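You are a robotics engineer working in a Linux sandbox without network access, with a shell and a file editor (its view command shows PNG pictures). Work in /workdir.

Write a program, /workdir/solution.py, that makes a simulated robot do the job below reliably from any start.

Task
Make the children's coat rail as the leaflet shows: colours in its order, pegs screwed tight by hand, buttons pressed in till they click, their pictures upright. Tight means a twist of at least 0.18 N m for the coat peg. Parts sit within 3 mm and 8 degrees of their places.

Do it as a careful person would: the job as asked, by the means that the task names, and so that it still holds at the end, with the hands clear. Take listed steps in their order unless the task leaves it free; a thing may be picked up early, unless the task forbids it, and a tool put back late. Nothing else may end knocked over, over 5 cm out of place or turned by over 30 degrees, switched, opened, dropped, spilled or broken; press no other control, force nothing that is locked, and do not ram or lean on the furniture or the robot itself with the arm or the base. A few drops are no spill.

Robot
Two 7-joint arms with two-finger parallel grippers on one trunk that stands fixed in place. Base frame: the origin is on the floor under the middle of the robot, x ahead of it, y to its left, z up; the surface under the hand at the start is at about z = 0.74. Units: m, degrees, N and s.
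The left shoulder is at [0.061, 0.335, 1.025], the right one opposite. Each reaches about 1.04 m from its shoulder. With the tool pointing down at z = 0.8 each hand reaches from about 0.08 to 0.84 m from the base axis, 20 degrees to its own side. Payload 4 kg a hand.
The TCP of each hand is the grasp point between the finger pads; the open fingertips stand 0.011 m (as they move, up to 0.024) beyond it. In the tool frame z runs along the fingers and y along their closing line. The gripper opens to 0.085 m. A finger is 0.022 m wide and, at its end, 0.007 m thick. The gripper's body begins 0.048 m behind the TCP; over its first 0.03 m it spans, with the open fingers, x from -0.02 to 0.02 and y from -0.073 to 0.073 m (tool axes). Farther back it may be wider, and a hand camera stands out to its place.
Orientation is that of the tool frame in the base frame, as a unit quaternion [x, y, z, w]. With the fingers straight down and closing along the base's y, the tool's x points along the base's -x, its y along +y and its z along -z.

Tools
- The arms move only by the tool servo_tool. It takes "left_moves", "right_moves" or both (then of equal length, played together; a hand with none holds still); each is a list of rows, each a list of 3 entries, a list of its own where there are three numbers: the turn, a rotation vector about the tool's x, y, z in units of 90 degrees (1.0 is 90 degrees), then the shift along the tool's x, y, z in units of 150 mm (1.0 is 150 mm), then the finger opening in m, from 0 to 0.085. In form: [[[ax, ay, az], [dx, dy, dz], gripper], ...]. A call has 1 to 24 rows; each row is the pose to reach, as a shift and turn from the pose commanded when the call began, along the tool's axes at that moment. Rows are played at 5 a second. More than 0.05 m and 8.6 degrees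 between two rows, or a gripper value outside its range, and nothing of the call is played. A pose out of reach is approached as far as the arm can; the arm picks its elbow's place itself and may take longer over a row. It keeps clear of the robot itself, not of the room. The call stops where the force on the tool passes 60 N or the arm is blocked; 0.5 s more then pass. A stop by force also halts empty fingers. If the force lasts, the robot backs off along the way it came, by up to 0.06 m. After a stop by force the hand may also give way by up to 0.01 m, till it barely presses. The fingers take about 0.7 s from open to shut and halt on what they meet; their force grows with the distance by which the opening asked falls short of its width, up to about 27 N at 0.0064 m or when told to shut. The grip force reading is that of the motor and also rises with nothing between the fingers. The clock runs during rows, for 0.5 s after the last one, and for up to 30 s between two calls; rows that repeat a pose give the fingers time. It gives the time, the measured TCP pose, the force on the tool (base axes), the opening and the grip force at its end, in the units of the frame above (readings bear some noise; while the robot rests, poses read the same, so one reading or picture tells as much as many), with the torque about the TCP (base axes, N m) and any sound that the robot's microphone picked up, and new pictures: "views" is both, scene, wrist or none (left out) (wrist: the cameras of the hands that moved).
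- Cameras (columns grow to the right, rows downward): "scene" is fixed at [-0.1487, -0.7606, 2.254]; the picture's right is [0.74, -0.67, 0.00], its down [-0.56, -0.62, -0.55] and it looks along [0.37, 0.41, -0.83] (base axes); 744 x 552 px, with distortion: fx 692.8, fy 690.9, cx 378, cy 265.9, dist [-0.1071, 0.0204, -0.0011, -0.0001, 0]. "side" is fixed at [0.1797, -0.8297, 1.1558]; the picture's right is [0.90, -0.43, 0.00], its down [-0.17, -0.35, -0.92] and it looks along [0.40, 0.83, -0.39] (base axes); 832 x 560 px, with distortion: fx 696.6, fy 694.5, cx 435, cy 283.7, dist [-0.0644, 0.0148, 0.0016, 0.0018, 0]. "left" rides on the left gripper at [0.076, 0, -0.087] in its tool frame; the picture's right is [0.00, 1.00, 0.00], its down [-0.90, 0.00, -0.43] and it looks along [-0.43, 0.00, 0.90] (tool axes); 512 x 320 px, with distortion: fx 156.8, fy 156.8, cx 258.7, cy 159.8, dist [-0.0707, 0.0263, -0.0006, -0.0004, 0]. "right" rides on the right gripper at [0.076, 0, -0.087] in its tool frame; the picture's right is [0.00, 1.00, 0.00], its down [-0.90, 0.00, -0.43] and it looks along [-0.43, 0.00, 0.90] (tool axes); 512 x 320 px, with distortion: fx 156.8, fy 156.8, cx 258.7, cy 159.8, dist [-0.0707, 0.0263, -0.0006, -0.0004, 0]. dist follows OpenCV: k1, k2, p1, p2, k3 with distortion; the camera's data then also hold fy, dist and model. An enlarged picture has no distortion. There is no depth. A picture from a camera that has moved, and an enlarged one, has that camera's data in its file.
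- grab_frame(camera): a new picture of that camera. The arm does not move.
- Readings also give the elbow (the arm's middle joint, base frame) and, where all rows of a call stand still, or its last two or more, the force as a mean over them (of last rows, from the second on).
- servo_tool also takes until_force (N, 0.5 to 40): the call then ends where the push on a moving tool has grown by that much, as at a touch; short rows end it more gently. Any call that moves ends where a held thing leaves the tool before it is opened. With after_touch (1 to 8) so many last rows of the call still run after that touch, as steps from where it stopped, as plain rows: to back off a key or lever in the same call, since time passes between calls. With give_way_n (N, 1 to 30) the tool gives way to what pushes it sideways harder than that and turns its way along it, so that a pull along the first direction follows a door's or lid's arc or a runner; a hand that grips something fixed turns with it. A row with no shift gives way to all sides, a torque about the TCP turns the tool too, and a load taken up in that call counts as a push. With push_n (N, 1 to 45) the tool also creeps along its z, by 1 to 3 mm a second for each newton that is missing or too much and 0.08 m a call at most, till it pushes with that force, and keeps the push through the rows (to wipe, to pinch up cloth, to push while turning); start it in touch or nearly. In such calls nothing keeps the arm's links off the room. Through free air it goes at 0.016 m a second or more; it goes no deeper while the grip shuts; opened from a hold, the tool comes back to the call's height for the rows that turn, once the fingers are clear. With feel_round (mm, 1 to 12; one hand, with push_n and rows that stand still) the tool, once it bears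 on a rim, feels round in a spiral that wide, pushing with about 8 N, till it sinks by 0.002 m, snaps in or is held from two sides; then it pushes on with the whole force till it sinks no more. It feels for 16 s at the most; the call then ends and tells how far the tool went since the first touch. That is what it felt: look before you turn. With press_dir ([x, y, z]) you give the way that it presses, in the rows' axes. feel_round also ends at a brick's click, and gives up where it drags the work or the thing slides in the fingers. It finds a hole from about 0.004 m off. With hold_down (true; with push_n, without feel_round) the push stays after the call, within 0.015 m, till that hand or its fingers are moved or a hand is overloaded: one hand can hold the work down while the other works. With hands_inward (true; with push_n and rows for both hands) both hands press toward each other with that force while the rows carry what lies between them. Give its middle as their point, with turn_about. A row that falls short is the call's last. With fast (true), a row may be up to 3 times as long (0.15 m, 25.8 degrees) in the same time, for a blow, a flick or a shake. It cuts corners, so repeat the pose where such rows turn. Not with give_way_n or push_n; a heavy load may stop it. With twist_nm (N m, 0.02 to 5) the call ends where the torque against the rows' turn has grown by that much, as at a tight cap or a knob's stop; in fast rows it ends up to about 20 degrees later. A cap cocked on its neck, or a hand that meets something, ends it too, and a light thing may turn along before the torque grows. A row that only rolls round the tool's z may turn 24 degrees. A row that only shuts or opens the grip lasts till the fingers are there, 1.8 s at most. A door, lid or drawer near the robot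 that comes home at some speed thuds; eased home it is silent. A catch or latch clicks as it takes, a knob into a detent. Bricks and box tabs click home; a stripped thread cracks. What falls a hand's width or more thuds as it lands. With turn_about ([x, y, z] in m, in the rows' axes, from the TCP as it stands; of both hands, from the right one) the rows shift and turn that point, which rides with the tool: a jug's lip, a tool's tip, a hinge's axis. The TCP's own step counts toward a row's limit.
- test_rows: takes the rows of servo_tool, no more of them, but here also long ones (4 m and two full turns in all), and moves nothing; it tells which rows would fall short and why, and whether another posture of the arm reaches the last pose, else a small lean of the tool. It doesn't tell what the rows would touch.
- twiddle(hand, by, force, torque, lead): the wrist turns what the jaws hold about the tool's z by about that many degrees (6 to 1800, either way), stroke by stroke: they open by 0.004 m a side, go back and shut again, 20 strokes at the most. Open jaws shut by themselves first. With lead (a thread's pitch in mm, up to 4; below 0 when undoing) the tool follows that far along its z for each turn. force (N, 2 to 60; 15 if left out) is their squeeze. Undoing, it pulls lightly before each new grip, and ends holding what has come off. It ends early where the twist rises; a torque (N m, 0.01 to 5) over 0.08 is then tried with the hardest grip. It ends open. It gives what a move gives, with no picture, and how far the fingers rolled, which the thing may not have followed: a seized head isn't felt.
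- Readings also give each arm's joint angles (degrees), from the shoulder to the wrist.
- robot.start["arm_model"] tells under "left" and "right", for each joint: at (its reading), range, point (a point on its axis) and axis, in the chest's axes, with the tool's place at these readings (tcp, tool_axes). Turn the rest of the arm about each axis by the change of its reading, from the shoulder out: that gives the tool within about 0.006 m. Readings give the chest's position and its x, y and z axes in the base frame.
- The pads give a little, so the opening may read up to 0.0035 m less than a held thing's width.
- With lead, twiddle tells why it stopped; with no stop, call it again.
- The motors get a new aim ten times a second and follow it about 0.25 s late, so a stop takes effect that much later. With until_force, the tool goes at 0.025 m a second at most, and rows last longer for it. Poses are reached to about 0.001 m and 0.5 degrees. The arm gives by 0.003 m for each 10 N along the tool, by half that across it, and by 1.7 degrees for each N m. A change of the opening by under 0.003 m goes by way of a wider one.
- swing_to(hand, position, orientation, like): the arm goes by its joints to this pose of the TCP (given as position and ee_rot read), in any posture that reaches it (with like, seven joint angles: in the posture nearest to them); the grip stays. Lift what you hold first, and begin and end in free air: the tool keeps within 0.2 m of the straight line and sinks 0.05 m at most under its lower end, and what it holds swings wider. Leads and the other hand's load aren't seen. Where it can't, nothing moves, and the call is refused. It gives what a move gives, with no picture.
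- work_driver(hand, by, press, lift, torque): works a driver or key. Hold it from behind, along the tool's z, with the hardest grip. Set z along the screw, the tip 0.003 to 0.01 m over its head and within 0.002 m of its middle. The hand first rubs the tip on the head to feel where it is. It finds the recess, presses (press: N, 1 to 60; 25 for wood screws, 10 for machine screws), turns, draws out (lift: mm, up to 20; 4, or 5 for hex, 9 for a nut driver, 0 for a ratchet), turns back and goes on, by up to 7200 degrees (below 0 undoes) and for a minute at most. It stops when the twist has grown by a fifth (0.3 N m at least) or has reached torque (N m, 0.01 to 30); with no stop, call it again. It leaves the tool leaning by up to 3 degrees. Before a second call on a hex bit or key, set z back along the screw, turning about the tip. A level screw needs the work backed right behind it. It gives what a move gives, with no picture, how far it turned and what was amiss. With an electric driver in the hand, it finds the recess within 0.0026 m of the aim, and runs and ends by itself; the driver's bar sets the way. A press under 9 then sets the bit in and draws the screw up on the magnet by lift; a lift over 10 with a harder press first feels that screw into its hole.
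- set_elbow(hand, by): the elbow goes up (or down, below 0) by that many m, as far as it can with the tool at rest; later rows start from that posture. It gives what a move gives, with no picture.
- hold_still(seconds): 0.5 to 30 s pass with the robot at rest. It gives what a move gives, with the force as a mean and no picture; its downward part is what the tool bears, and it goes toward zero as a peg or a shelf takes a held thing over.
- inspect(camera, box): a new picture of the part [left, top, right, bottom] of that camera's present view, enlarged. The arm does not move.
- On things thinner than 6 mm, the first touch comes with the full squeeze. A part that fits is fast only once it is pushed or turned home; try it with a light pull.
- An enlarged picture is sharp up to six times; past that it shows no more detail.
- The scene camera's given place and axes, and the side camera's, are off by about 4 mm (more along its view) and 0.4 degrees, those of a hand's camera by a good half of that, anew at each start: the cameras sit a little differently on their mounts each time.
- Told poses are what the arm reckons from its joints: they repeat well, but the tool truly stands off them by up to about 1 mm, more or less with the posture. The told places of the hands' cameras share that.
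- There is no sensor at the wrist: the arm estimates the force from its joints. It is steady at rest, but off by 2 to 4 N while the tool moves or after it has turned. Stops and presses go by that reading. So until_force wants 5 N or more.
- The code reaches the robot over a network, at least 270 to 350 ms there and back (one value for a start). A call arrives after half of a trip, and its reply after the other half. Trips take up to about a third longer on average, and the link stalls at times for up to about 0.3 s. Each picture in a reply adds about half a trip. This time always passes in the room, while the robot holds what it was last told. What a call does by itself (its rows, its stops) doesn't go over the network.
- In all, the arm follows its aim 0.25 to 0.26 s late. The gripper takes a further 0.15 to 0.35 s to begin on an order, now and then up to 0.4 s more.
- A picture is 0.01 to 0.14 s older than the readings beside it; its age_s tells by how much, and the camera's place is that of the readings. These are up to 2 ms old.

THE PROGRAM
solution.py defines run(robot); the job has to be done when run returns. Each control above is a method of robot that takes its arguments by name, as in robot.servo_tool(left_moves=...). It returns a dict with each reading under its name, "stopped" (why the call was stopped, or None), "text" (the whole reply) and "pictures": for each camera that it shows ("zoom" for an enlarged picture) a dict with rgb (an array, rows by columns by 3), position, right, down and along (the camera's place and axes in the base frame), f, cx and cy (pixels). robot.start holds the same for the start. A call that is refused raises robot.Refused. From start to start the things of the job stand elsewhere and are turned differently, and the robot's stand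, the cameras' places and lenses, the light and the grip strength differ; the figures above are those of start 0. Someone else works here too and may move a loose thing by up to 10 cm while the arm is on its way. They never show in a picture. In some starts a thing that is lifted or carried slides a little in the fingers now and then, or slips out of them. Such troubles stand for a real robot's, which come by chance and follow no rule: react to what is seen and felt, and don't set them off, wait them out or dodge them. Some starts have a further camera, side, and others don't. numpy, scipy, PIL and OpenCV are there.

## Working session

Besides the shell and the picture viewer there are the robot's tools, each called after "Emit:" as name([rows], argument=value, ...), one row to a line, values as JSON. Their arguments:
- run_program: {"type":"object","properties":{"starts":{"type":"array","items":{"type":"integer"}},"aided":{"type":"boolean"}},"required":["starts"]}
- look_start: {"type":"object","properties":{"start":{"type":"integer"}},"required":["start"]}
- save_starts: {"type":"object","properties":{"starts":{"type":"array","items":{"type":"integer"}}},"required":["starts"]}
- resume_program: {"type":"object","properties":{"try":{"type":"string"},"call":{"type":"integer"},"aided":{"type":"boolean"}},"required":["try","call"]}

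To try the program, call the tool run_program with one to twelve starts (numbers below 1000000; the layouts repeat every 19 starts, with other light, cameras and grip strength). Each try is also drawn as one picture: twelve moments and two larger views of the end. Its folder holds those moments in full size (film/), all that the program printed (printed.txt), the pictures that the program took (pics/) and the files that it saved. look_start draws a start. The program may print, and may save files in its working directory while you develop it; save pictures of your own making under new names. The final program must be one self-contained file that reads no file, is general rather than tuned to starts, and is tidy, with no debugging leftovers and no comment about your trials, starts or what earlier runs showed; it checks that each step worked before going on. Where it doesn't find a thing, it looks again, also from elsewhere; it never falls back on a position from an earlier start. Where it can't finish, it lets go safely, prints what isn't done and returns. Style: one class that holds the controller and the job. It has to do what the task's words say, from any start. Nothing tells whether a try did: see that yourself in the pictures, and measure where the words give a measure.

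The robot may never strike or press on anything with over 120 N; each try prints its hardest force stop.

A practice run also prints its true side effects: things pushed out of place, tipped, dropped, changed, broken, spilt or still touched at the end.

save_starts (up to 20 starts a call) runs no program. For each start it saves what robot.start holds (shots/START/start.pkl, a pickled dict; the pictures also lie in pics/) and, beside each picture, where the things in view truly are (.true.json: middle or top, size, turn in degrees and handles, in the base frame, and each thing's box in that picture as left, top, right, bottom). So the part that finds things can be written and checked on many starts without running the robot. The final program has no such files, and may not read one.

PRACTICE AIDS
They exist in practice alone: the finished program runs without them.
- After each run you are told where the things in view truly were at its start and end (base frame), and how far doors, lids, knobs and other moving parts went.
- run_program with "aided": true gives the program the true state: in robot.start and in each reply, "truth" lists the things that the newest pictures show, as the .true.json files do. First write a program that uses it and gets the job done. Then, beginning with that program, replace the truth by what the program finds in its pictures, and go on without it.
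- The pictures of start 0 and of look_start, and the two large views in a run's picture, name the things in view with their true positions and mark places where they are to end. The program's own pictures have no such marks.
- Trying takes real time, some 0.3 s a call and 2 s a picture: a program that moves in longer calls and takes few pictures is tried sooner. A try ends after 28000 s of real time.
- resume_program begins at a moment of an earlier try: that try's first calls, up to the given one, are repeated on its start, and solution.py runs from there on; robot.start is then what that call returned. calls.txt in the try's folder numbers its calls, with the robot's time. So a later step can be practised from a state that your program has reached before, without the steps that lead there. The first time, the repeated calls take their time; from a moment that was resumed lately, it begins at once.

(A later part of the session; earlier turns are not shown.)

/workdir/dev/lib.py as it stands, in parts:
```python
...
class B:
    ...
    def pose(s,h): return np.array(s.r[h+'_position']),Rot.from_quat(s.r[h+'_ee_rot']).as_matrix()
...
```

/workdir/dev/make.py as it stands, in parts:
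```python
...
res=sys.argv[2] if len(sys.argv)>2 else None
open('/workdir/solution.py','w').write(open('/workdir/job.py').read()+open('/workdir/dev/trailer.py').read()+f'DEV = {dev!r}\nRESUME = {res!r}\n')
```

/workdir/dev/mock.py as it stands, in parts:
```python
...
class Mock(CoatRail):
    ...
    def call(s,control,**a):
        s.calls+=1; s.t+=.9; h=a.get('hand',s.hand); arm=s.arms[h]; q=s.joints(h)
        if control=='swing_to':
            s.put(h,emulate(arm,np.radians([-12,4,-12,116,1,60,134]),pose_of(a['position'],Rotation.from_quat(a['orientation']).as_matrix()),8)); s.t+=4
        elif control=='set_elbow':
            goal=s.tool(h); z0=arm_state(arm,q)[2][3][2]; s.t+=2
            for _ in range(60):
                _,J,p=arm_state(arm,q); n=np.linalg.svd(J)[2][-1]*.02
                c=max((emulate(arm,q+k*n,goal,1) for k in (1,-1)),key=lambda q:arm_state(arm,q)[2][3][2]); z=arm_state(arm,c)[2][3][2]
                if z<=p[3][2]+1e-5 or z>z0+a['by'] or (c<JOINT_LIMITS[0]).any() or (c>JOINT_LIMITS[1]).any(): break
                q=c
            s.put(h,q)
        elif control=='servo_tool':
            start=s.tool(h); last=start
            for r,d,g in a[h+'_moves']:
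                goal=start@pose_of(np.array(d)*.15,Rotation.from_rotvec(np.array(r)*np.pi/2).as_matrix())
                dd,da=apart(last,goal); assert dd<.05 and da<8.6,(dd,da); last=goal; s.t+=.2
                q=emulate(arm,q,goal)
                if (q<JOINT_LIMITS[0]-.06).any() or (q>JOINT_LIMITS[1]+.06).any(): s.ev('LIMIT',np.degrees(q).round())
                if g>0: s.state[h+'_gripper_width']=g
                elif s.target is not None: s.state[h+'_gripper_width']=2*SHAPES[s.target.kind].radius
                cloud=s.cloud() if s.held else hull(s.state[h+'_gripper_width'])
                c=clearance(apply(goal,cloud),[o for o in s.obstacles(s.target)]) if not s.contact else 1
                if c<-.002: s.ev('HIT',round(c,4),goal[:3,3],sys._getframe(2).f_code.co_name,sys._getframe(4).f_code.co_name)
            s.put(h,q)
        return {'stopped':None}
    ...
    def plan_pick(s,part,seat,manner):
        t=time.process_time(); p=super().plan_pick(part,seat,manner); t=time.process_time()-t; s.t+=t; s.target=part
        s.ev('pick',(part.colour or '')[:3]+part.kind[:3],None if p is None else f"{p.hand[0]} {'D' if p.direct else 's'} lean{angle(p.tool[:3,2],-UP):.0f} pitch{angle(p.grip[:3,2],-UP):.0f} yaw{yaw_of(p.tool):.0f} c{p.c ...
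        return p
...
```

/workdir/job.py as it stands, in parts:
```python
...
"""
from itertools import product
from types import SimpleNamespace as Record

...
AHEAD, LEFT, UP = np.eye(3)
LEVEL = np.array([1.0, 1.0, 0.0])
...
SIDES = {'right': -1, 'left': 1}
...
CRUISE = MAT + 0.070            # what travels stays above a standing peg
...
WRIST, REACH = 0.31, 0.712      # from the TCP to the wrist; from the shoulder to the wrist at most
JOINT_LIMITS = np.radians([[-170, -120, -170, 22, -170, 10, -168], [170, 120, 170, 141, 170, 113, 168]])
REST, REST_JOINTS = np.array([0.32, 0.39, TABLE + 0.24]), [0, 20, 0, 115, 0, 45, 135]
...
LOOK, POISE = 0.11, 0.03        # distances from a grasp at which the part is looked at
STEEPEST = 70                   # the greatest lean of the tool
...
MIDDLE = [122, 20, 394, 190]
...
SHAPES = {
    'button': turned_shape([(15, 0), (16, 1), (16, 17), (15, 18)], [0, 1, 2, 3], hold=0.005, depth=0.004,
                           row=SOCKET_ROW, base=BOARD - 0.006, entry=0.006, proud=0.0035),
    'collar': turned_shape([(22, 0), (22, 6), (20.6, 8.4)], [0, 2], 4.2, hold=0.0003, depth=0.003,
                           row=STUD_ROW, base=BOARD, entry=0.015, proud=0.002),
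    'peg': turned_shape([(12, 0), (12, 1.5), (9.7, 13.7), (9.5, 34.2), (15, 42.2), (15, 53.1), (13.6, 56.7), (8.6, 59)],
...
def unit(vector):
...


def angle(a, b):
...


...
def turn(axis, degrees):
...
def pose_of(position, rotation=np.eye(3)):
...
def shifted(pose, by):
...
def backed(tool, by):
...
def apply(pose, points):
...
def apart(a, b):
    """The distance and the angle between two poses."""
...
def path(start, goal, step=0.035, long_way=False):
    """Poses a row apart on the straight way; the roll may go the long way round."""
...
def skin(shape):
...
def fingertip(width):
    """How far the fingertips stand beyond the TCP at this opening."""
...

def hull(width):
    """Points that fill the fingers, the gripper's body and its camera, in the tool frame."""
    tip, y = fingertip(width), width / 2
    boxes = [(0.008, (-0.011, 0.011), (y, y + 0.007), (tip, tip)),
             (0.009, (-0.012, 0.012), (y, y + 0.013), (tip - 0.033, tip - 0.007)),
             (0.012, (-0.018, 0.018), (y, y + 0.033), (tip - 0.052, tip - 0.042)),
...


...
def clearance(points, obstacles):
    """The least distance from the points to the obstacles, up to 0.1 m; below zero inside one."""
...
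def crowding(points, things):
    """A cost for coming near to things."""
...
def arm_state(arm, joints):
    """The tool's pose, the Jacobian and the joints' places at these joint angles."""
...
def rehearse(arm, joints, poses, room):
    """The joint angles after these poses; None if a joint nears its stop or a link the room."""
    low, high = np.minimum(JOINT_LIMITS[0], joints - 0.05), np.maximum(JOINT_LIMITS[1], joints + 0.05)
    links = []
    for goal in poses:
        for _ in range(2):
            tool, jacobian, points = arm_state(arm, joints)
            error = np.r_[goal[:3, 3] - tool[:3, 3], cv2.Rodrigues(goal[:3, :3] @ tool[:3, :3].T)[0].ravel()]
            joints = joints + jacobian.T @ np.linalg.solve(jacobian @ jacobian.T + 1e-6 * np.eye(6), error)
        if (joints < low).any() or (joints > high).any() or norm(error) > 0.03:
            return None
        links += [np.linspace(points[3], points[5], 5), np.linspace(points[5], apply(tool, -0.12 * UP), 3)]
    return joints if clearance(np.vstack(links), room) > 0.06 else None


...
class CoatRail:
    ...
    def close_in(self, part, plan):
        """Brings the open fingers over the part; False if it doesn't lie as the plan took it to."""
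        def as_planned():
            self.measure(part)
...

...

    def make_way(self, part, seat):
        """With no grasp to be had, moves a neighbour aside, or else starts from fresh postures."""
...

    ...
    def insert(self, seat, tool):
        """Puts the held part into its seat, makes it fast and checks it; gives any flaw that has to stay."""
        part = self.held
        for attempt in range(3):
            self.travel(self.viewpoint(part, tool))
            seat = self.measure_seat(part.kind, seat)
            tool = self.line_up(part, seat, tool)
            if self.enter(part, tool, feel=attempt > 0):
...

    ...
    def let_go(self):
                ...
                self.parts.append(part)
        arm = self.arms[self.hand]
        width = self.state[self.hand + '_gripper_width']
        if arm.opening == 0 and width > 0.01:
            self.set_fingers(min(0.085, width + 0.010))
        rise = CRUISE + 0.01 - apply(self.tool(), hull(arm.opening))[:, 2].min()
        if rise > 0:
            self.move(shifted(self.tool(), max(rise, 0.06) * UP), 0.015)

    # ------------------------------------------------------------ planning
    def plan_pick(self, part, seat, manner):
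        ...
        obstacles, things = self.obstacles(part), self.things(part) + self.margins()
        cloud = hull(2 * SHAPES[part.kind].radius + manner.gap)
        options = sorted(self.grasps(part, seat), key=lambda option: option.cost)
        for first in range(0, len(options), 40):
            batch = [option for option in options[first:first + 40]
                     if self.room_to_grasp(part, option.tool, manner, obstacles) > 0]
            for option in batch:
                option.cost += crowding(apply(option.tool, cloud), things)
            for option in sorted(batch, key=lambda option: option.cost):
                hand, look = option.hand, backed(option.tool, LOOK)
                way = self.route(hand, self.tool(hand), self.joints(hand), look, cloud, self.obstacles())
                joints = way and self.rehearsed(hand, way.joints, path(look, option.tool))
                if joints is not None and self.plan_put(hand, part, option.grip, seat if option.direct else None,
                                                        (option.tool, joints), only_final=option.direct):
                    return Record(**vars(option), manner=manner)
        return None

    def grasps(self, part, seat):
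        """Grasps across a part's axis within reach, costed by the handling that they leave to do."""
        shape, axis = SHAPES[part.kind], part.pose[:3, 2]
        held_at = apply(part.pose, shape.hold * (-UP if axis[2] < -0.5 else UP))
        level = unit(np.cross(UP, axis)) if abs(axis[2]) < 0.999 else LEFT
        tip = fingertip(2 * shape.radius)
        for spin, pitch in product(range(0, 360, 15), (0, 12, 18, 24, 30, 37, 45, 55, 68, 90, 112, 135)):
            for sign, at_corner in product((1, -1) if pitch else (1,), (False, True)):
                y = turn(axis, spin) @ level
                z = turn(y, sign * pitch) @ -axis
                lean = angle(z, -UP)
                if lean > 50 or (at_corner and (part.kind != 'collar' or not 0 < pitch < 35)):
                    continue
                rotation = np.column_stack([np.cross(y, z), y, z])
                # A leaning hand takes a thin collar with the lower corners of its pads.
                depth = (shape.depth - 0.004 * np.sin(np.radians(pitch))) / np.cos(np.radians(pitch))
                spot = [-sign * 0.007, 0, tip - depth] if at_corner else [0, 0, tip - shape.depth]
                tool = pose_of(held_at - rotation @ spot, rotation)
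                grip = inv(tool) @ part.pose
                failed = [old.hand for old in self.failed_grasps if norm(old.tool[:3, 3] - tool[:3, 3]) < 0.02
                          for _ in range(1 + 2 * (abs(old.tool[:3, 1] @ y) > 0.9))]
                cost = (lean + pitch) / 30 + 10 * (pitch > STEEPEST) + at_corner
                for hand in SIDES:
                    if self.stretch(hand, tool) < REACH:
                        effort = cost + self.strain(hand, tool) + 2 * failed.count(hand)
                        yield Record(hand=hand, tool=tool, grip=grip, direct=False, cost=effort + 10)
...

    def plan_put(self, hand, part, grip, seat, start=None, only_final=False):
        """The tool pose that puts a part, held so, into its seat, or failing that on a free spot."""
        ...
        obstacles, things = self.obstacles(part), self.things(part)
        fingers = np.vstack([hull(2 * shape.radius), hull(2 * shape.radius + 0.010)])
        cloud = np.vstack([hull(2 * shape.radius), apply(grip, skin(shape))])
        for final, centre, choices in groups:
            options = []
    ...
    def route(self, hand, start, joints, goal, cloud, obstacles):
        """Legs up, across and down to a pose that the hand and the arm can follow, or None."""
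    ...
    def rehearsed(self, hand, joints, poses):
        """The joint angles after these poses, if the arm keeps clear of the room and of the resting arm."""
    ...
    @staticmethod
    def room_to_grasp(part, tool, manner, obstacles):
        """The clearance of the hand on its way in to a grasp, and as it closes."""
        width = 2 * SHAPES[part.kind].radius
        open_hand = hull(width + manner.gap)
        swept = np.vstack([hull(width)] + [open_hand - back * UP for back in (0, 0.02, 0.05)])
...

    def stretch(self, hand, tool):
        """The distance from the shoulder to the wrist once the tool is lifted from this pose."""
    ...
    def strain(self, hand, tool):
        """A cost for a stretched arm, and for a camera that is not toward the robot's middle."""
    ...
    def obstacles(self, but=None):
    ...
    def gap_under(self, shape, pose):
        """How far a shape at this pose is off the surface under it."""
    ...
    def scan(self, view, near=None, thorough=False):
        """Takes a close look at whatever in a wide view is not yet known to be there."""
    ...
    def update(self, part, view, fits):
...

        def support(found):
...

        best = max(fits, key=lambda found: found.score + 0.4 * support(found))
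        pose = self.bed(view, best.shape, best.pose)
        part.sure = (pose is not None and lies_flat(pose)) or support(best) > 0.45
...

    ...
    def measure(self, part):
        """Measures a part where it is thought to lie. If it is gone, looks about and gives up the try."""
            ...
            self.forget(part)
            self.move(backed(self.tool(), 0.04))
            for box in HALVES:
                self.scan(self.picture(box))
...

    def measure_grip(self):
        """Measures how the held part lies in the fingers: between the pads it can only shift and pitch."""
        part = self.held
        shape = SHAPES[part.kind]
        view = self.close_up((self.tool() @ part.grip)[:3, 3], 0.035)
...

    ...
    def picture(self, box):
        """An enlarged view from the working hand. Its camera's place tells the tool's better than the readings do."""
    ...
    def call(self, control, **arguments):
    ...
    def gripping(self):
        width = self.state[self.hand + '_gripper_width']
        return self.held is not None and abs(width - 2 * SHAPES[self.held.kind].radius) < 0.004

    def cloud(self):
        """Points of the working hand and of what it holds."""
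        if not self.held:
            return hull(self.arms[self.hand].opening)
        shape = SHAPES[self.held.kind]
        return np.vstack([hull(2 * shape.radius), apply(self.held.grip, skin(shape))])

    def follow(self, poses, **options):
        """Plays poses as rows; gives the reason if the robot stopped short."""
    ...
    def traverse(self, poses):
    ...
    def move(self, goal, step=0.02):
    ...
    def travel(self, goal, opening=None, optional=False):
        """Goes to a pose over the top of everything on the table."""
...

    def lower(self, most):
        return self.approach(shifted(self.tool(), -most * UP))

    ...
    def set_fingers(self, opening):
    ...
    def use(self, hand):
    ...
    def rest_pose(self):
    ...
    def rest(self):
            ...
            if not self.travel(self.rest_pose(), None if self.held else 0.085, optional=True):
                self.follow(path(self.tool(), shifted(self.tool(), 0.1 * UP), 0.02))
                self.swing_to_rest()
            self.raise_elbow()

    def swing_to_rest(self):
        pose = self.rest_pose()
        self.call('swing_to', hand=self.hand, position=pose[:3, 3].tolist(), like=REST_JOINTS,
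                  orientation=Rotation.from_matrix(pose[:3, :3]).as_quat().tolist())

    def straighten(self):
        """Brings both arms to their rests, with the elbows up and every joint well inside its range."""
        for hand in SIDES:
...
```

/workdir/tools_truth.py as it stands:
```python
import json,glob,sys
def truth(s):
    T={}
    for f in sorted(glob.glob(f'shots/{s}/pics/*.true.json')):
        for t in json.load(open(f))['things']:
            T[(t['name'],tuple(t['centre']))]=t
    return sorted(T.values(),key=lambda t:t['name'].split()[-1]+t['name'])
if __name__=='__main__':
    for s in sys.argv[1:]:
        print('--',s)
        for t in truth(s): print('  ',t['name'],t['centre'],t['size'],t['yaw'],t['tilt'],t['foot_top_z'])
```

View /workdir/dev/sheet.png

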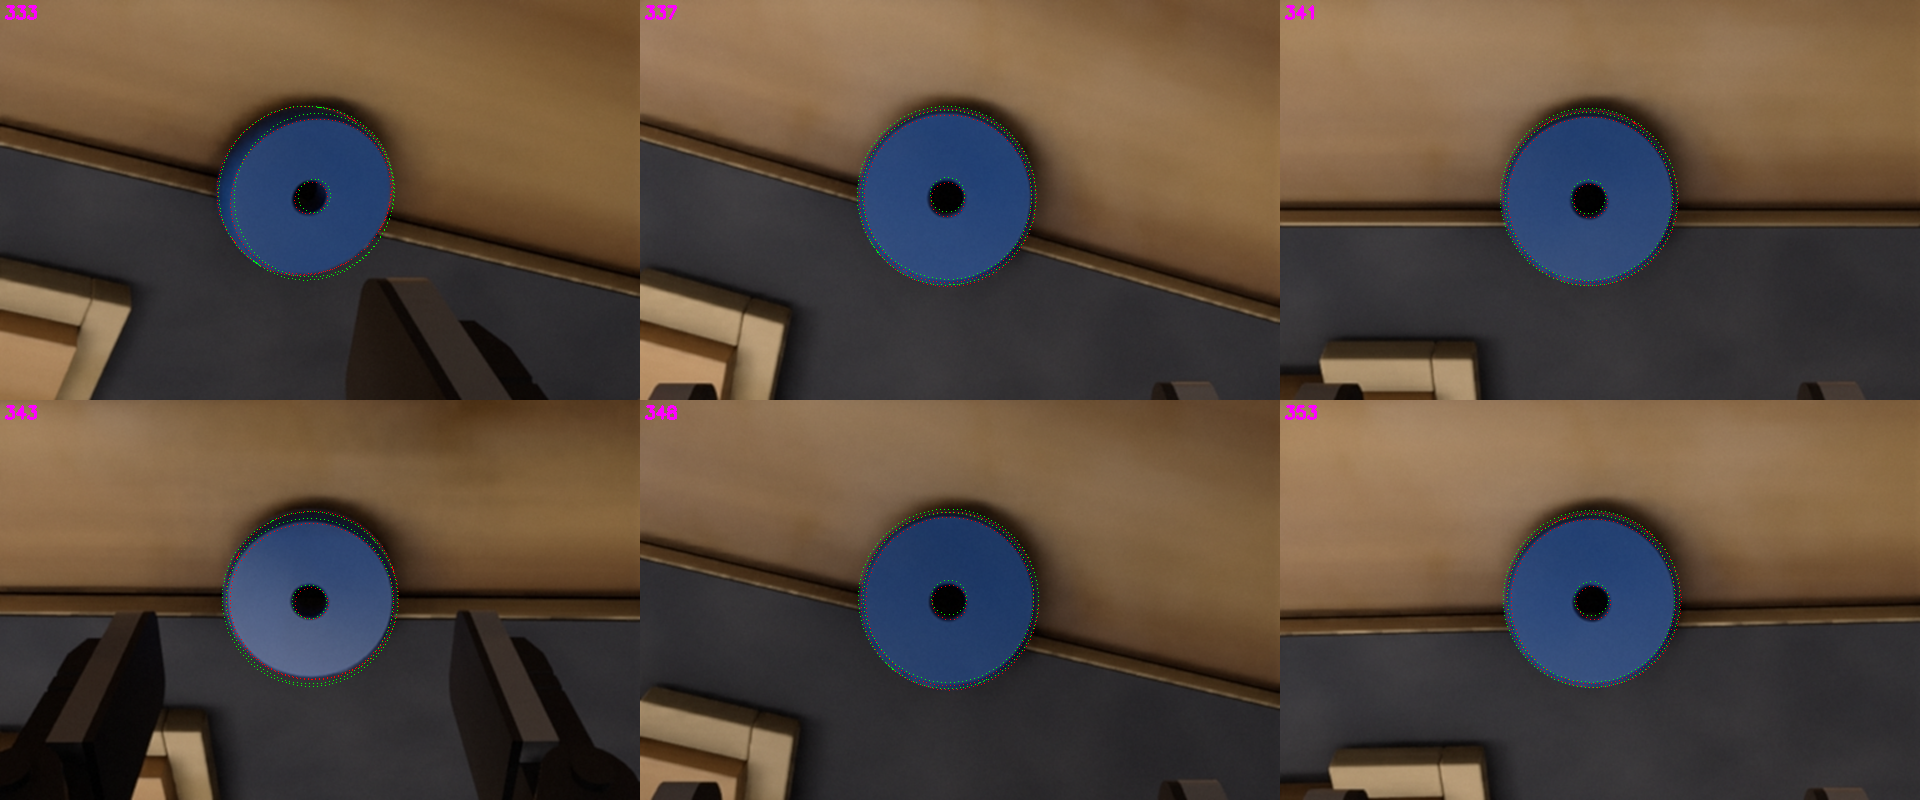

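```bash
cd /workdir; echo "swing_to uses beyond the first two / stopped ones:"; for d in runs/021_* runs/014_* runs/019_*; do echo -n "$(grep -c '\* swing_to' $d/log.txt)/$(grep '\* swing_to' $d/log.txt | grep -vc 'None None \[')/$(grep '\* swing_to' $d/log.txt | grep -c 'measured one') "; done; echo
python3 - <<'EOF'
s=open('/workdir/job.py').read()
def rep(a,b):
    global s
    assert s.count(a)==1,(s.count(a),a); s=s.replace(a,b)
rep('''from itertools import product
''','''from functools import lru_cache
from itertools import product
''')
rep('''def hull(width):
''','''def by_its_ends(grip):
    return abs(grip[1, 2]) > 0.9


def span(part, grip):
    """How far apart the pads are when they hold a part with this grip."""
    shape = SHAPES[part.kind]
    return 2 * (shape.half if by_its_ends(grip) else shape.radius)


@lru_cache
def hull(width):
''')
rep('''    """The joint angles after these poses; None if a joint nears its stop or a link the room."""
    low, high = np.minimum(JOINT_LIMITS[0], joints - 0.05), np.maximum(JOINT_LIMITS[1], joints + 0.05)
    links = []
    for goal in poses:
''','''    """The joint angles after these poses; None if a joint nears its stop or a link the room.
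    An arm that is near to either already may move, so long as it comes no nearer."""
    def links(tool, points):
        return np.vstack([np.linspace(points[3], points[5], 5), np.linspace(points[5], apply(tool, -0.12 * UP), 3)])

    low, high = np.minimum(JOINT_LIMITS[0], joints - 0.05), np.maximum(JOINT_LIMITS[1], joints + 0.05)
    tool, _, points = arm_state(arm, joints)
    start, swept = links(tool, points), []
    for goal in poses:
''')
rep('''        links += [np.linspace(points[3], points[5], 5), np.linspace(points[5], apply(tool, -0.12 * UP), 3)]
    return joints if clearance(np.vstack(links), room) > 0.06 else None
''','''        swept.append(links(tool, points))
    swept = np.vstack(swept)
    clear = all(clearance(swept, [thing]) > min(0.06, clearance(start, [thing]) - 0.003) for thing in room)
    return joints if clear else None
''')
old=s[s.index('        def as_planned():'):s.index('    def make_way(')]
rep(old,'''        planned = plan.tool @ plan.grip

        def as_planned(tool, tolerance):
            distance, degrees = apart(part.pose, planned)
            room = self.room_to_grasp(span(part, plan.grip), tool, plan.manner, self.obstacles(part))
            return distance < 0.01 and degrees < tolerance and room > -0.0005

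        self.use(plan.hand)
        self.travel(backed(plan.tool, LOOK), span(part, plan.grip) + plan.manner.gap)
        self.scan(self.picture(MIDDLE), near=part.pose[:3, 3])
        self.measure(part)
        # From afar a tilt is less sure than a place, so the hand keeps its planned lean until it is near.
        tool = shifted(plan.tool, (part.pose - planned)[:3, 3] * LEVEL)
        if not as_planned(tool, 18):
            return False
        self.move(backed(tool, POISE))
        self.measure(part)
        return as_planned(part.pose @ inv(plan.grip), 8)

''')
rep('''        arm = self.arms[self.hand]
        width = self.state[self.hand + '_gripper_width']
        if arm.opening == 0 and width > 0.01:
            self.set_fingers(min(0.085, width + 0.010))
        rise = CRUISE + 0.01 - apply(self.tool(), hull(arm.opening))[:, 2].min()
        if rise > 0:
            self.move(shifted(self.tool(), max(rise, 0.06) * UP), 0.015)
''','''        width = self.state[self.hand + '_gripper_width']
        if self.arms[self.hand].opening == 0 and width > 0.01:
            self.set_fingers(min(0.085, width + 0.010))
        self.rise()
''')
old=s[s.index("        cloud = hull(2 * SHAPES[part.kind].radius + manner.gap)\n"):s.index('    def plan_put(')]
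rep(old,'''        options = sorted(self.grasps(part, seat), key=lambda option: option.cost)
        for first in range(0, len(options), 40):
            batch = [option for option in options[first:first + 40]
                     if self.room_to_grasp(span(part, option.grip), option.tool, manner, obstacles) > 0]
            for option in batch:
                option.cloud = hull(span(part, option.grip) + manner.gap)
                option.cost += crowding(apply(option.tool, option.cloud), things)
            for option in sorted(batch, key=lambda option: option.cost):
                hand, look = option.hand, backed(option.tool, LOOK)
                way = self.route(hand, self.tool(hand), self.joints(hand), look, option.cloud, self.obstacles())
                joints = way and self.rehearsed(hand, way.joints, path(look, option.tool))
                if joints is not None and self.plan_put(hand, part, option.grip, seat if option.direct else None,
                                                        (option.tool, joints), only_final=option.direct):
                    return Record(hand=hand, tool=option.tool, grip=option.grip, manner=manner)
        return None

    def grasps(self, part, seat):
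        """The grasps of a part that are within reach, costed by the handling that they leave to do."""
        for tool, cost in (*self.side_holds(part), *self.end_holds(part)):
            grip = inv(tool) @ part.pose
            straight = seat is not None and angle(grip[:3, 2], -UP) < 1
            failed = [old.hand for old in self.failed_grasps if norm(old.tool[:3, 3] - tool[:3, 3]) < 0.02
                      for _ in range(1 + 2 * (abs(old.tool[:3, 1] @ tool[:3, 1]) > 0.9))]
            for hand in SIDES:
                if self.stretch(hand, tool) < REACH:
                    effort = cost + self.strain(hand, tool) + 2 * failed.count(hand)
                    yield Record(hand=hand, tool=tool, grip=grip, direct=False, cost=effort + 10)
                    if straight and self.stretch(hand, seat @ inv(grip)) < REACH:
                        effort += self.strain(hand, seat @ inv(grip)) if part.kind == 'button' else 0
                        yield Record(hand=hand, tool=tool, grip=grip, direct=True, cost=effort)

    @staticmethod
    def side_holds(part):
        """Tool poses that close across a part's axis, each with its cost."""
        shape, axis = SHAPES[part.kind], part.pose[:3, 2]
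        held_at = apply(part.pose, shape.hold * (-UP if axis[2] < -0.5 else UP))
        level = unit(np.cross(UP, axis)) if abs(axis[2]) < 0.999 else LEFT
        tip = fingertip(2 * shape.radius)
        for spin, pitch in product(range(0, 360, 15), (0, 12, 18, 24, 30, 37, 45, 55, 68, 90, 112, 135)):
            for sign, at_corner in product((1, -1) if pitch else (1,), (False, True)):
                y = turn(axis, spin) @ level
                z = turn(y, sign * pitch) @ -axis
                lean = angle(z, -UP)
                if lean > 50 or (at_corner and (part.kind != 'collar' or not 0 < pitch < 35)):
                    continue
                rotation = np.column_stack([np.cross(y, z), y, z])
                # A leaning hand takes a thin collar with the lower corners of its pads.
                depth = (shape.depth - 0.004 * np.sin(np.radians(pitch))) / np.cos(np.radians(pitch))
                spot = [-sign * 0.007, 0, tip - depth] if at_corner else [0, 0, tip - shape.depth]
                cost = (lean + pitch) / 30 + 10 * (pitch > STEEPEST) + at_corner
                yield pose_of(held_at - rotation @ spot, rotation), cost

    @staticmethod
    def end_holds(part):
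        """Tool poses that take a lying button or peg by its ends: the last resort when its sides are hemmed in."""
        axis, tip = part.pose[:3, 2], fingertip(2 * SHAPES[part.kind].half)
        if part.kind == 'collar' or abs(axis[2]) > 0.6:
            return
        for y, lean, aside, depth in product((axis, -axis), (0, -20, 20), (0, -0.006, 0.006), (0.005, -0.002)):
            z = turn(y, lean) @ unit(axis * axis[2] - UP)
            rotation = np.column_stack([np.cross(y, z), y, z])
            cost = 20 + abs(lean) / 30 + 100 * (abs(aside) - 2 * depth)
            yield pose_of(part.pose[:3, 3] - rotation @ [aside, 0, tip - depth], rotation), cost

''')
rep('''        fingers = np.vstack([hull(2 * shape.radius), hull(2 * shape.radius + 0.010)])
        cloud = np.vstack([hull(2 * shape.radius), apply(grip, skin(shape))])
''','''        fingers = np.vstack([hull(span(part, grip)), hull(span(part, grip) + 0.010)])
        cloud = np.vstack([hull(span(part, grip)), apply(grip, skin(shape))])
''')
rep('''    def room_to_grasp(part, tool, manner, obstacles):
        """The clearance of the hand on its way in to a grasp, and as it closes."""
        width = 2 * SHAPES[part.kind].radius
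''','''    def room_to_grasp(width, tool, manner, obstacles):
        """The clearance of the hand on its way in to a grasp, and as it closes to this width."""
''')
rep('''        best = max(fits, key=lambda found: found.score + 0.4 * support(found))
''','''        def sinking(found):
            return max(0, -self.gap_under(found.shape, found.pose) - 0.003)

        best = max(fits, key=lambda found: found.score + 0.4 * support(found) - 50 * sinking(found))
''')
rep('''            self.move(backed(self.tool(), 0.04))
''','''            farther = path(self.tool(), backed(self.tool(), 0.04), 0.02)
            if self.rehearsed(self.hand, self.joints(self.hand), farther) is not None:
                self.traverse(farther)
''')
rep('''        """Measures how the held part lies in the fingers: between the pads it can only shift and pitch."""
        part = self.held
''','''        """Measures how a part held by its sides lies in the fingers: between the pads it can only shift and pitch."""
        part = self.held
        if by_its_ends(part.grip):
            return
''')
rep('''abs(width - 2 * SHAPES[self.held.kind].radius) < 0.004''','''abs(width - span(self.held, self.held.grip)) < 0.004''')
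rep('''        if not self.held:
            return hull(self.arms[self.hand].opening)
        shape = SHAPES[self.held.kind]
        return np.vstack([hull(2 * shape.radius), apply(self.held.grip, skin(shape))])
''','''        part = self.held
        if not part:
            return hull(self.arms[self.hand].opening)
        return np.vstack([hull(span(part, part.grip)), apply(part.grip, skin(SHAPES[part.kind]))])
''')
rep('''    def lower(self, most):
''','''    def rise(self):
        """Lifts a hand that is low over everything on the table."""
        way = CRUISE + 0.01 - apply(self.tool(), self.cloud())[:, 2].min()
        if way > 0:
            self.move(shifted(self.tool(), max(way, 0.06) * UP), 0.015)

    def lower(self, most):
''')
rep('''                self.follow(path(self.tool(), shifted(self.tool(), 0.1 * UP), 0.02))
''','''                # A swing strays from the straight line, so it begins high up and out from under the shelf.
                self.rise()
                halfway = shifted(self.tool(), (self.rest_pose() - self.tool())[:3, 3] * LEVEL / 2)
                self.follow(path(self.tool(), halfway) + path(halfway, shifted(halfway, 0.08 * UP), 0.02))
''')
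rep('''        self.call('swing_to', hand=self.hand, position=pose[:3, 3].tolist(), like=REST_JOINTS,
                  orientation=Rotation.from_matrix(pose[:3, :3]).as_quat().tolist())
''','''        self.call('swing_to', hand=self.hand, position=pose[:3, 3].tolist(), like=REST_JOINTS,
                  orientation=Rotation.from_matrix(pose[:3, :3]).as_quat().tolist())
        if apart(self.tool(), pose)[0] > 0.03:
            raise RuntimeError('the arm did not get to its rest')
''')
open('/workdir/job.py','w').write(s)

m=open('/workdir/dev/mock.py').read()
m=m.replace("elif s.target is not None: s.state[h+'_gripper_width']=2*SHAPES[s.target.kind].radius","elif s.target is not None and not s.held: s.state[h+'_gripper_width']=span(s.target,inv(goal)@s.target.pose)")
m=m.replace("""{'D' if p.direct else 's'} lean""","""{'END' if by_its_ends(p.grip) else ''} lean""").replace(" c{p.cost:.1f}","")
open('/workdir/dev/mock.py','w').write(m)
EOF
python3 dev/mock.py 0 9 16; python3 -m pyflakes job.py 2>/dev/null; awk 'length>120' job.py
```

```text
swing_to uses beyond the first two / stopped ones:
2/0/0 30/0/0 2/0/0 44/0/0 14/0/12 2/0/0 2/0/0 3/0/0 20/0/0 6/0/0 2/0/0 2/0/0 2/0/0 2/0/0 2/0/0 2/0/0 2/0/0 2/0/0 2/0/0 2/0/0 6/0/0 10/0/0 10/0/0 
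The rail is finished.
## 0 picks 21 calls 270 sim 1249 cpu 24
The rail is finished.
## 9 picks 18 calls 228 sim 1134 cpu 17
The rail is finished.
## 16 picks 22 calls 269 sim 1237 cpu 18
```

```bash
cd /workdir; ls; ls dev; ls runs; wc -l job.py solution.py; diff job.py dev/job_v9.py | wc -l
```

```text
__pycache__
dev
job.py
pics
runs
shots
solution.py
start0
tools_truth.py
__pycache__
ba.py
cam.py
collars.png
collars_57.png
collars_60.png
collars_69.png
collars_72.png
faces.png
faces.py
fd_a.log
fd_a.pkl
fd_b.log
fd_b.pkl
fitik.py
flip_sheet.png
flipcheck.py
flipcheck2.py
flipdata.py
flipmock.py
flipmodel.py
fm_a.log
fm_b.log
job_v1.py
job_v2.py
job_v2b.py
job_v3.py
job_v4.py
job_v5.py
job_v6.py
job_v7.py
job_v8.py
job_v9.py
kin.py
lg.sh
lib.py
make.py
meet.py
meet2.py
mock.py
mont.py
plan_view.py
prof.py
prof2.py
rec.py
replay.py
s48.py
s48_fit.png
s48_sheet.png
s48_sheet2.png
s48_sheet3.png
s48_sheet4.png
s48_sheet5.png
s62.py
s62_fit.png
s62_sheet.png
scen1.py
scen2.py
scen3.py
scen4.py
sheet.png
slid.py
stress.py
t_col.py
t_exam.py
t_gap.py
t_grip.py
t_mask.py
t_prof.py
t_prof2.py
t_show.py
t_track.py
t_wb.py
t_wb2.py
trailer.py
under.png
vis.py
002_start0
003_start0
004_start0
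005_start0
006_start0
006_start1
006_start10
006_start16
006_start2
007_start6
008_start0
009_start0
009_start5
010_start0
010_start4
010_start9
011_start0
011_start16
011_start4
011_start9
012_start2
012_start7
012_start9
013_start2
013_start7
013_start9
014_start20
014_start21
014_start24
014_start26
014_start27
014_start28
014_start31
014_start33
015_start23
015_start30
015_start37
016_start23
016_start30
016_start37
017_start38
017_start40
017_start41
017_start42
017_start44
017_start48
017_start49
017_start51
017_start53
017_start54
017_start55
017_start56
018_start48
019_start20
019_start24
019_start26
020_start57
020_start58
020_start59
020_start60
020_start62
020_start64
020_start65
020_start66
020_start67
020_start69
020_start71
020_start72
021_start20
021_start21
021_start23
021_start24
021_start26
021_start27
021_start28
021_start30
021_start31
021_start33
021_start37
021_start38
  1554 job.py
  1499 solution.py
  3053 total
209
```

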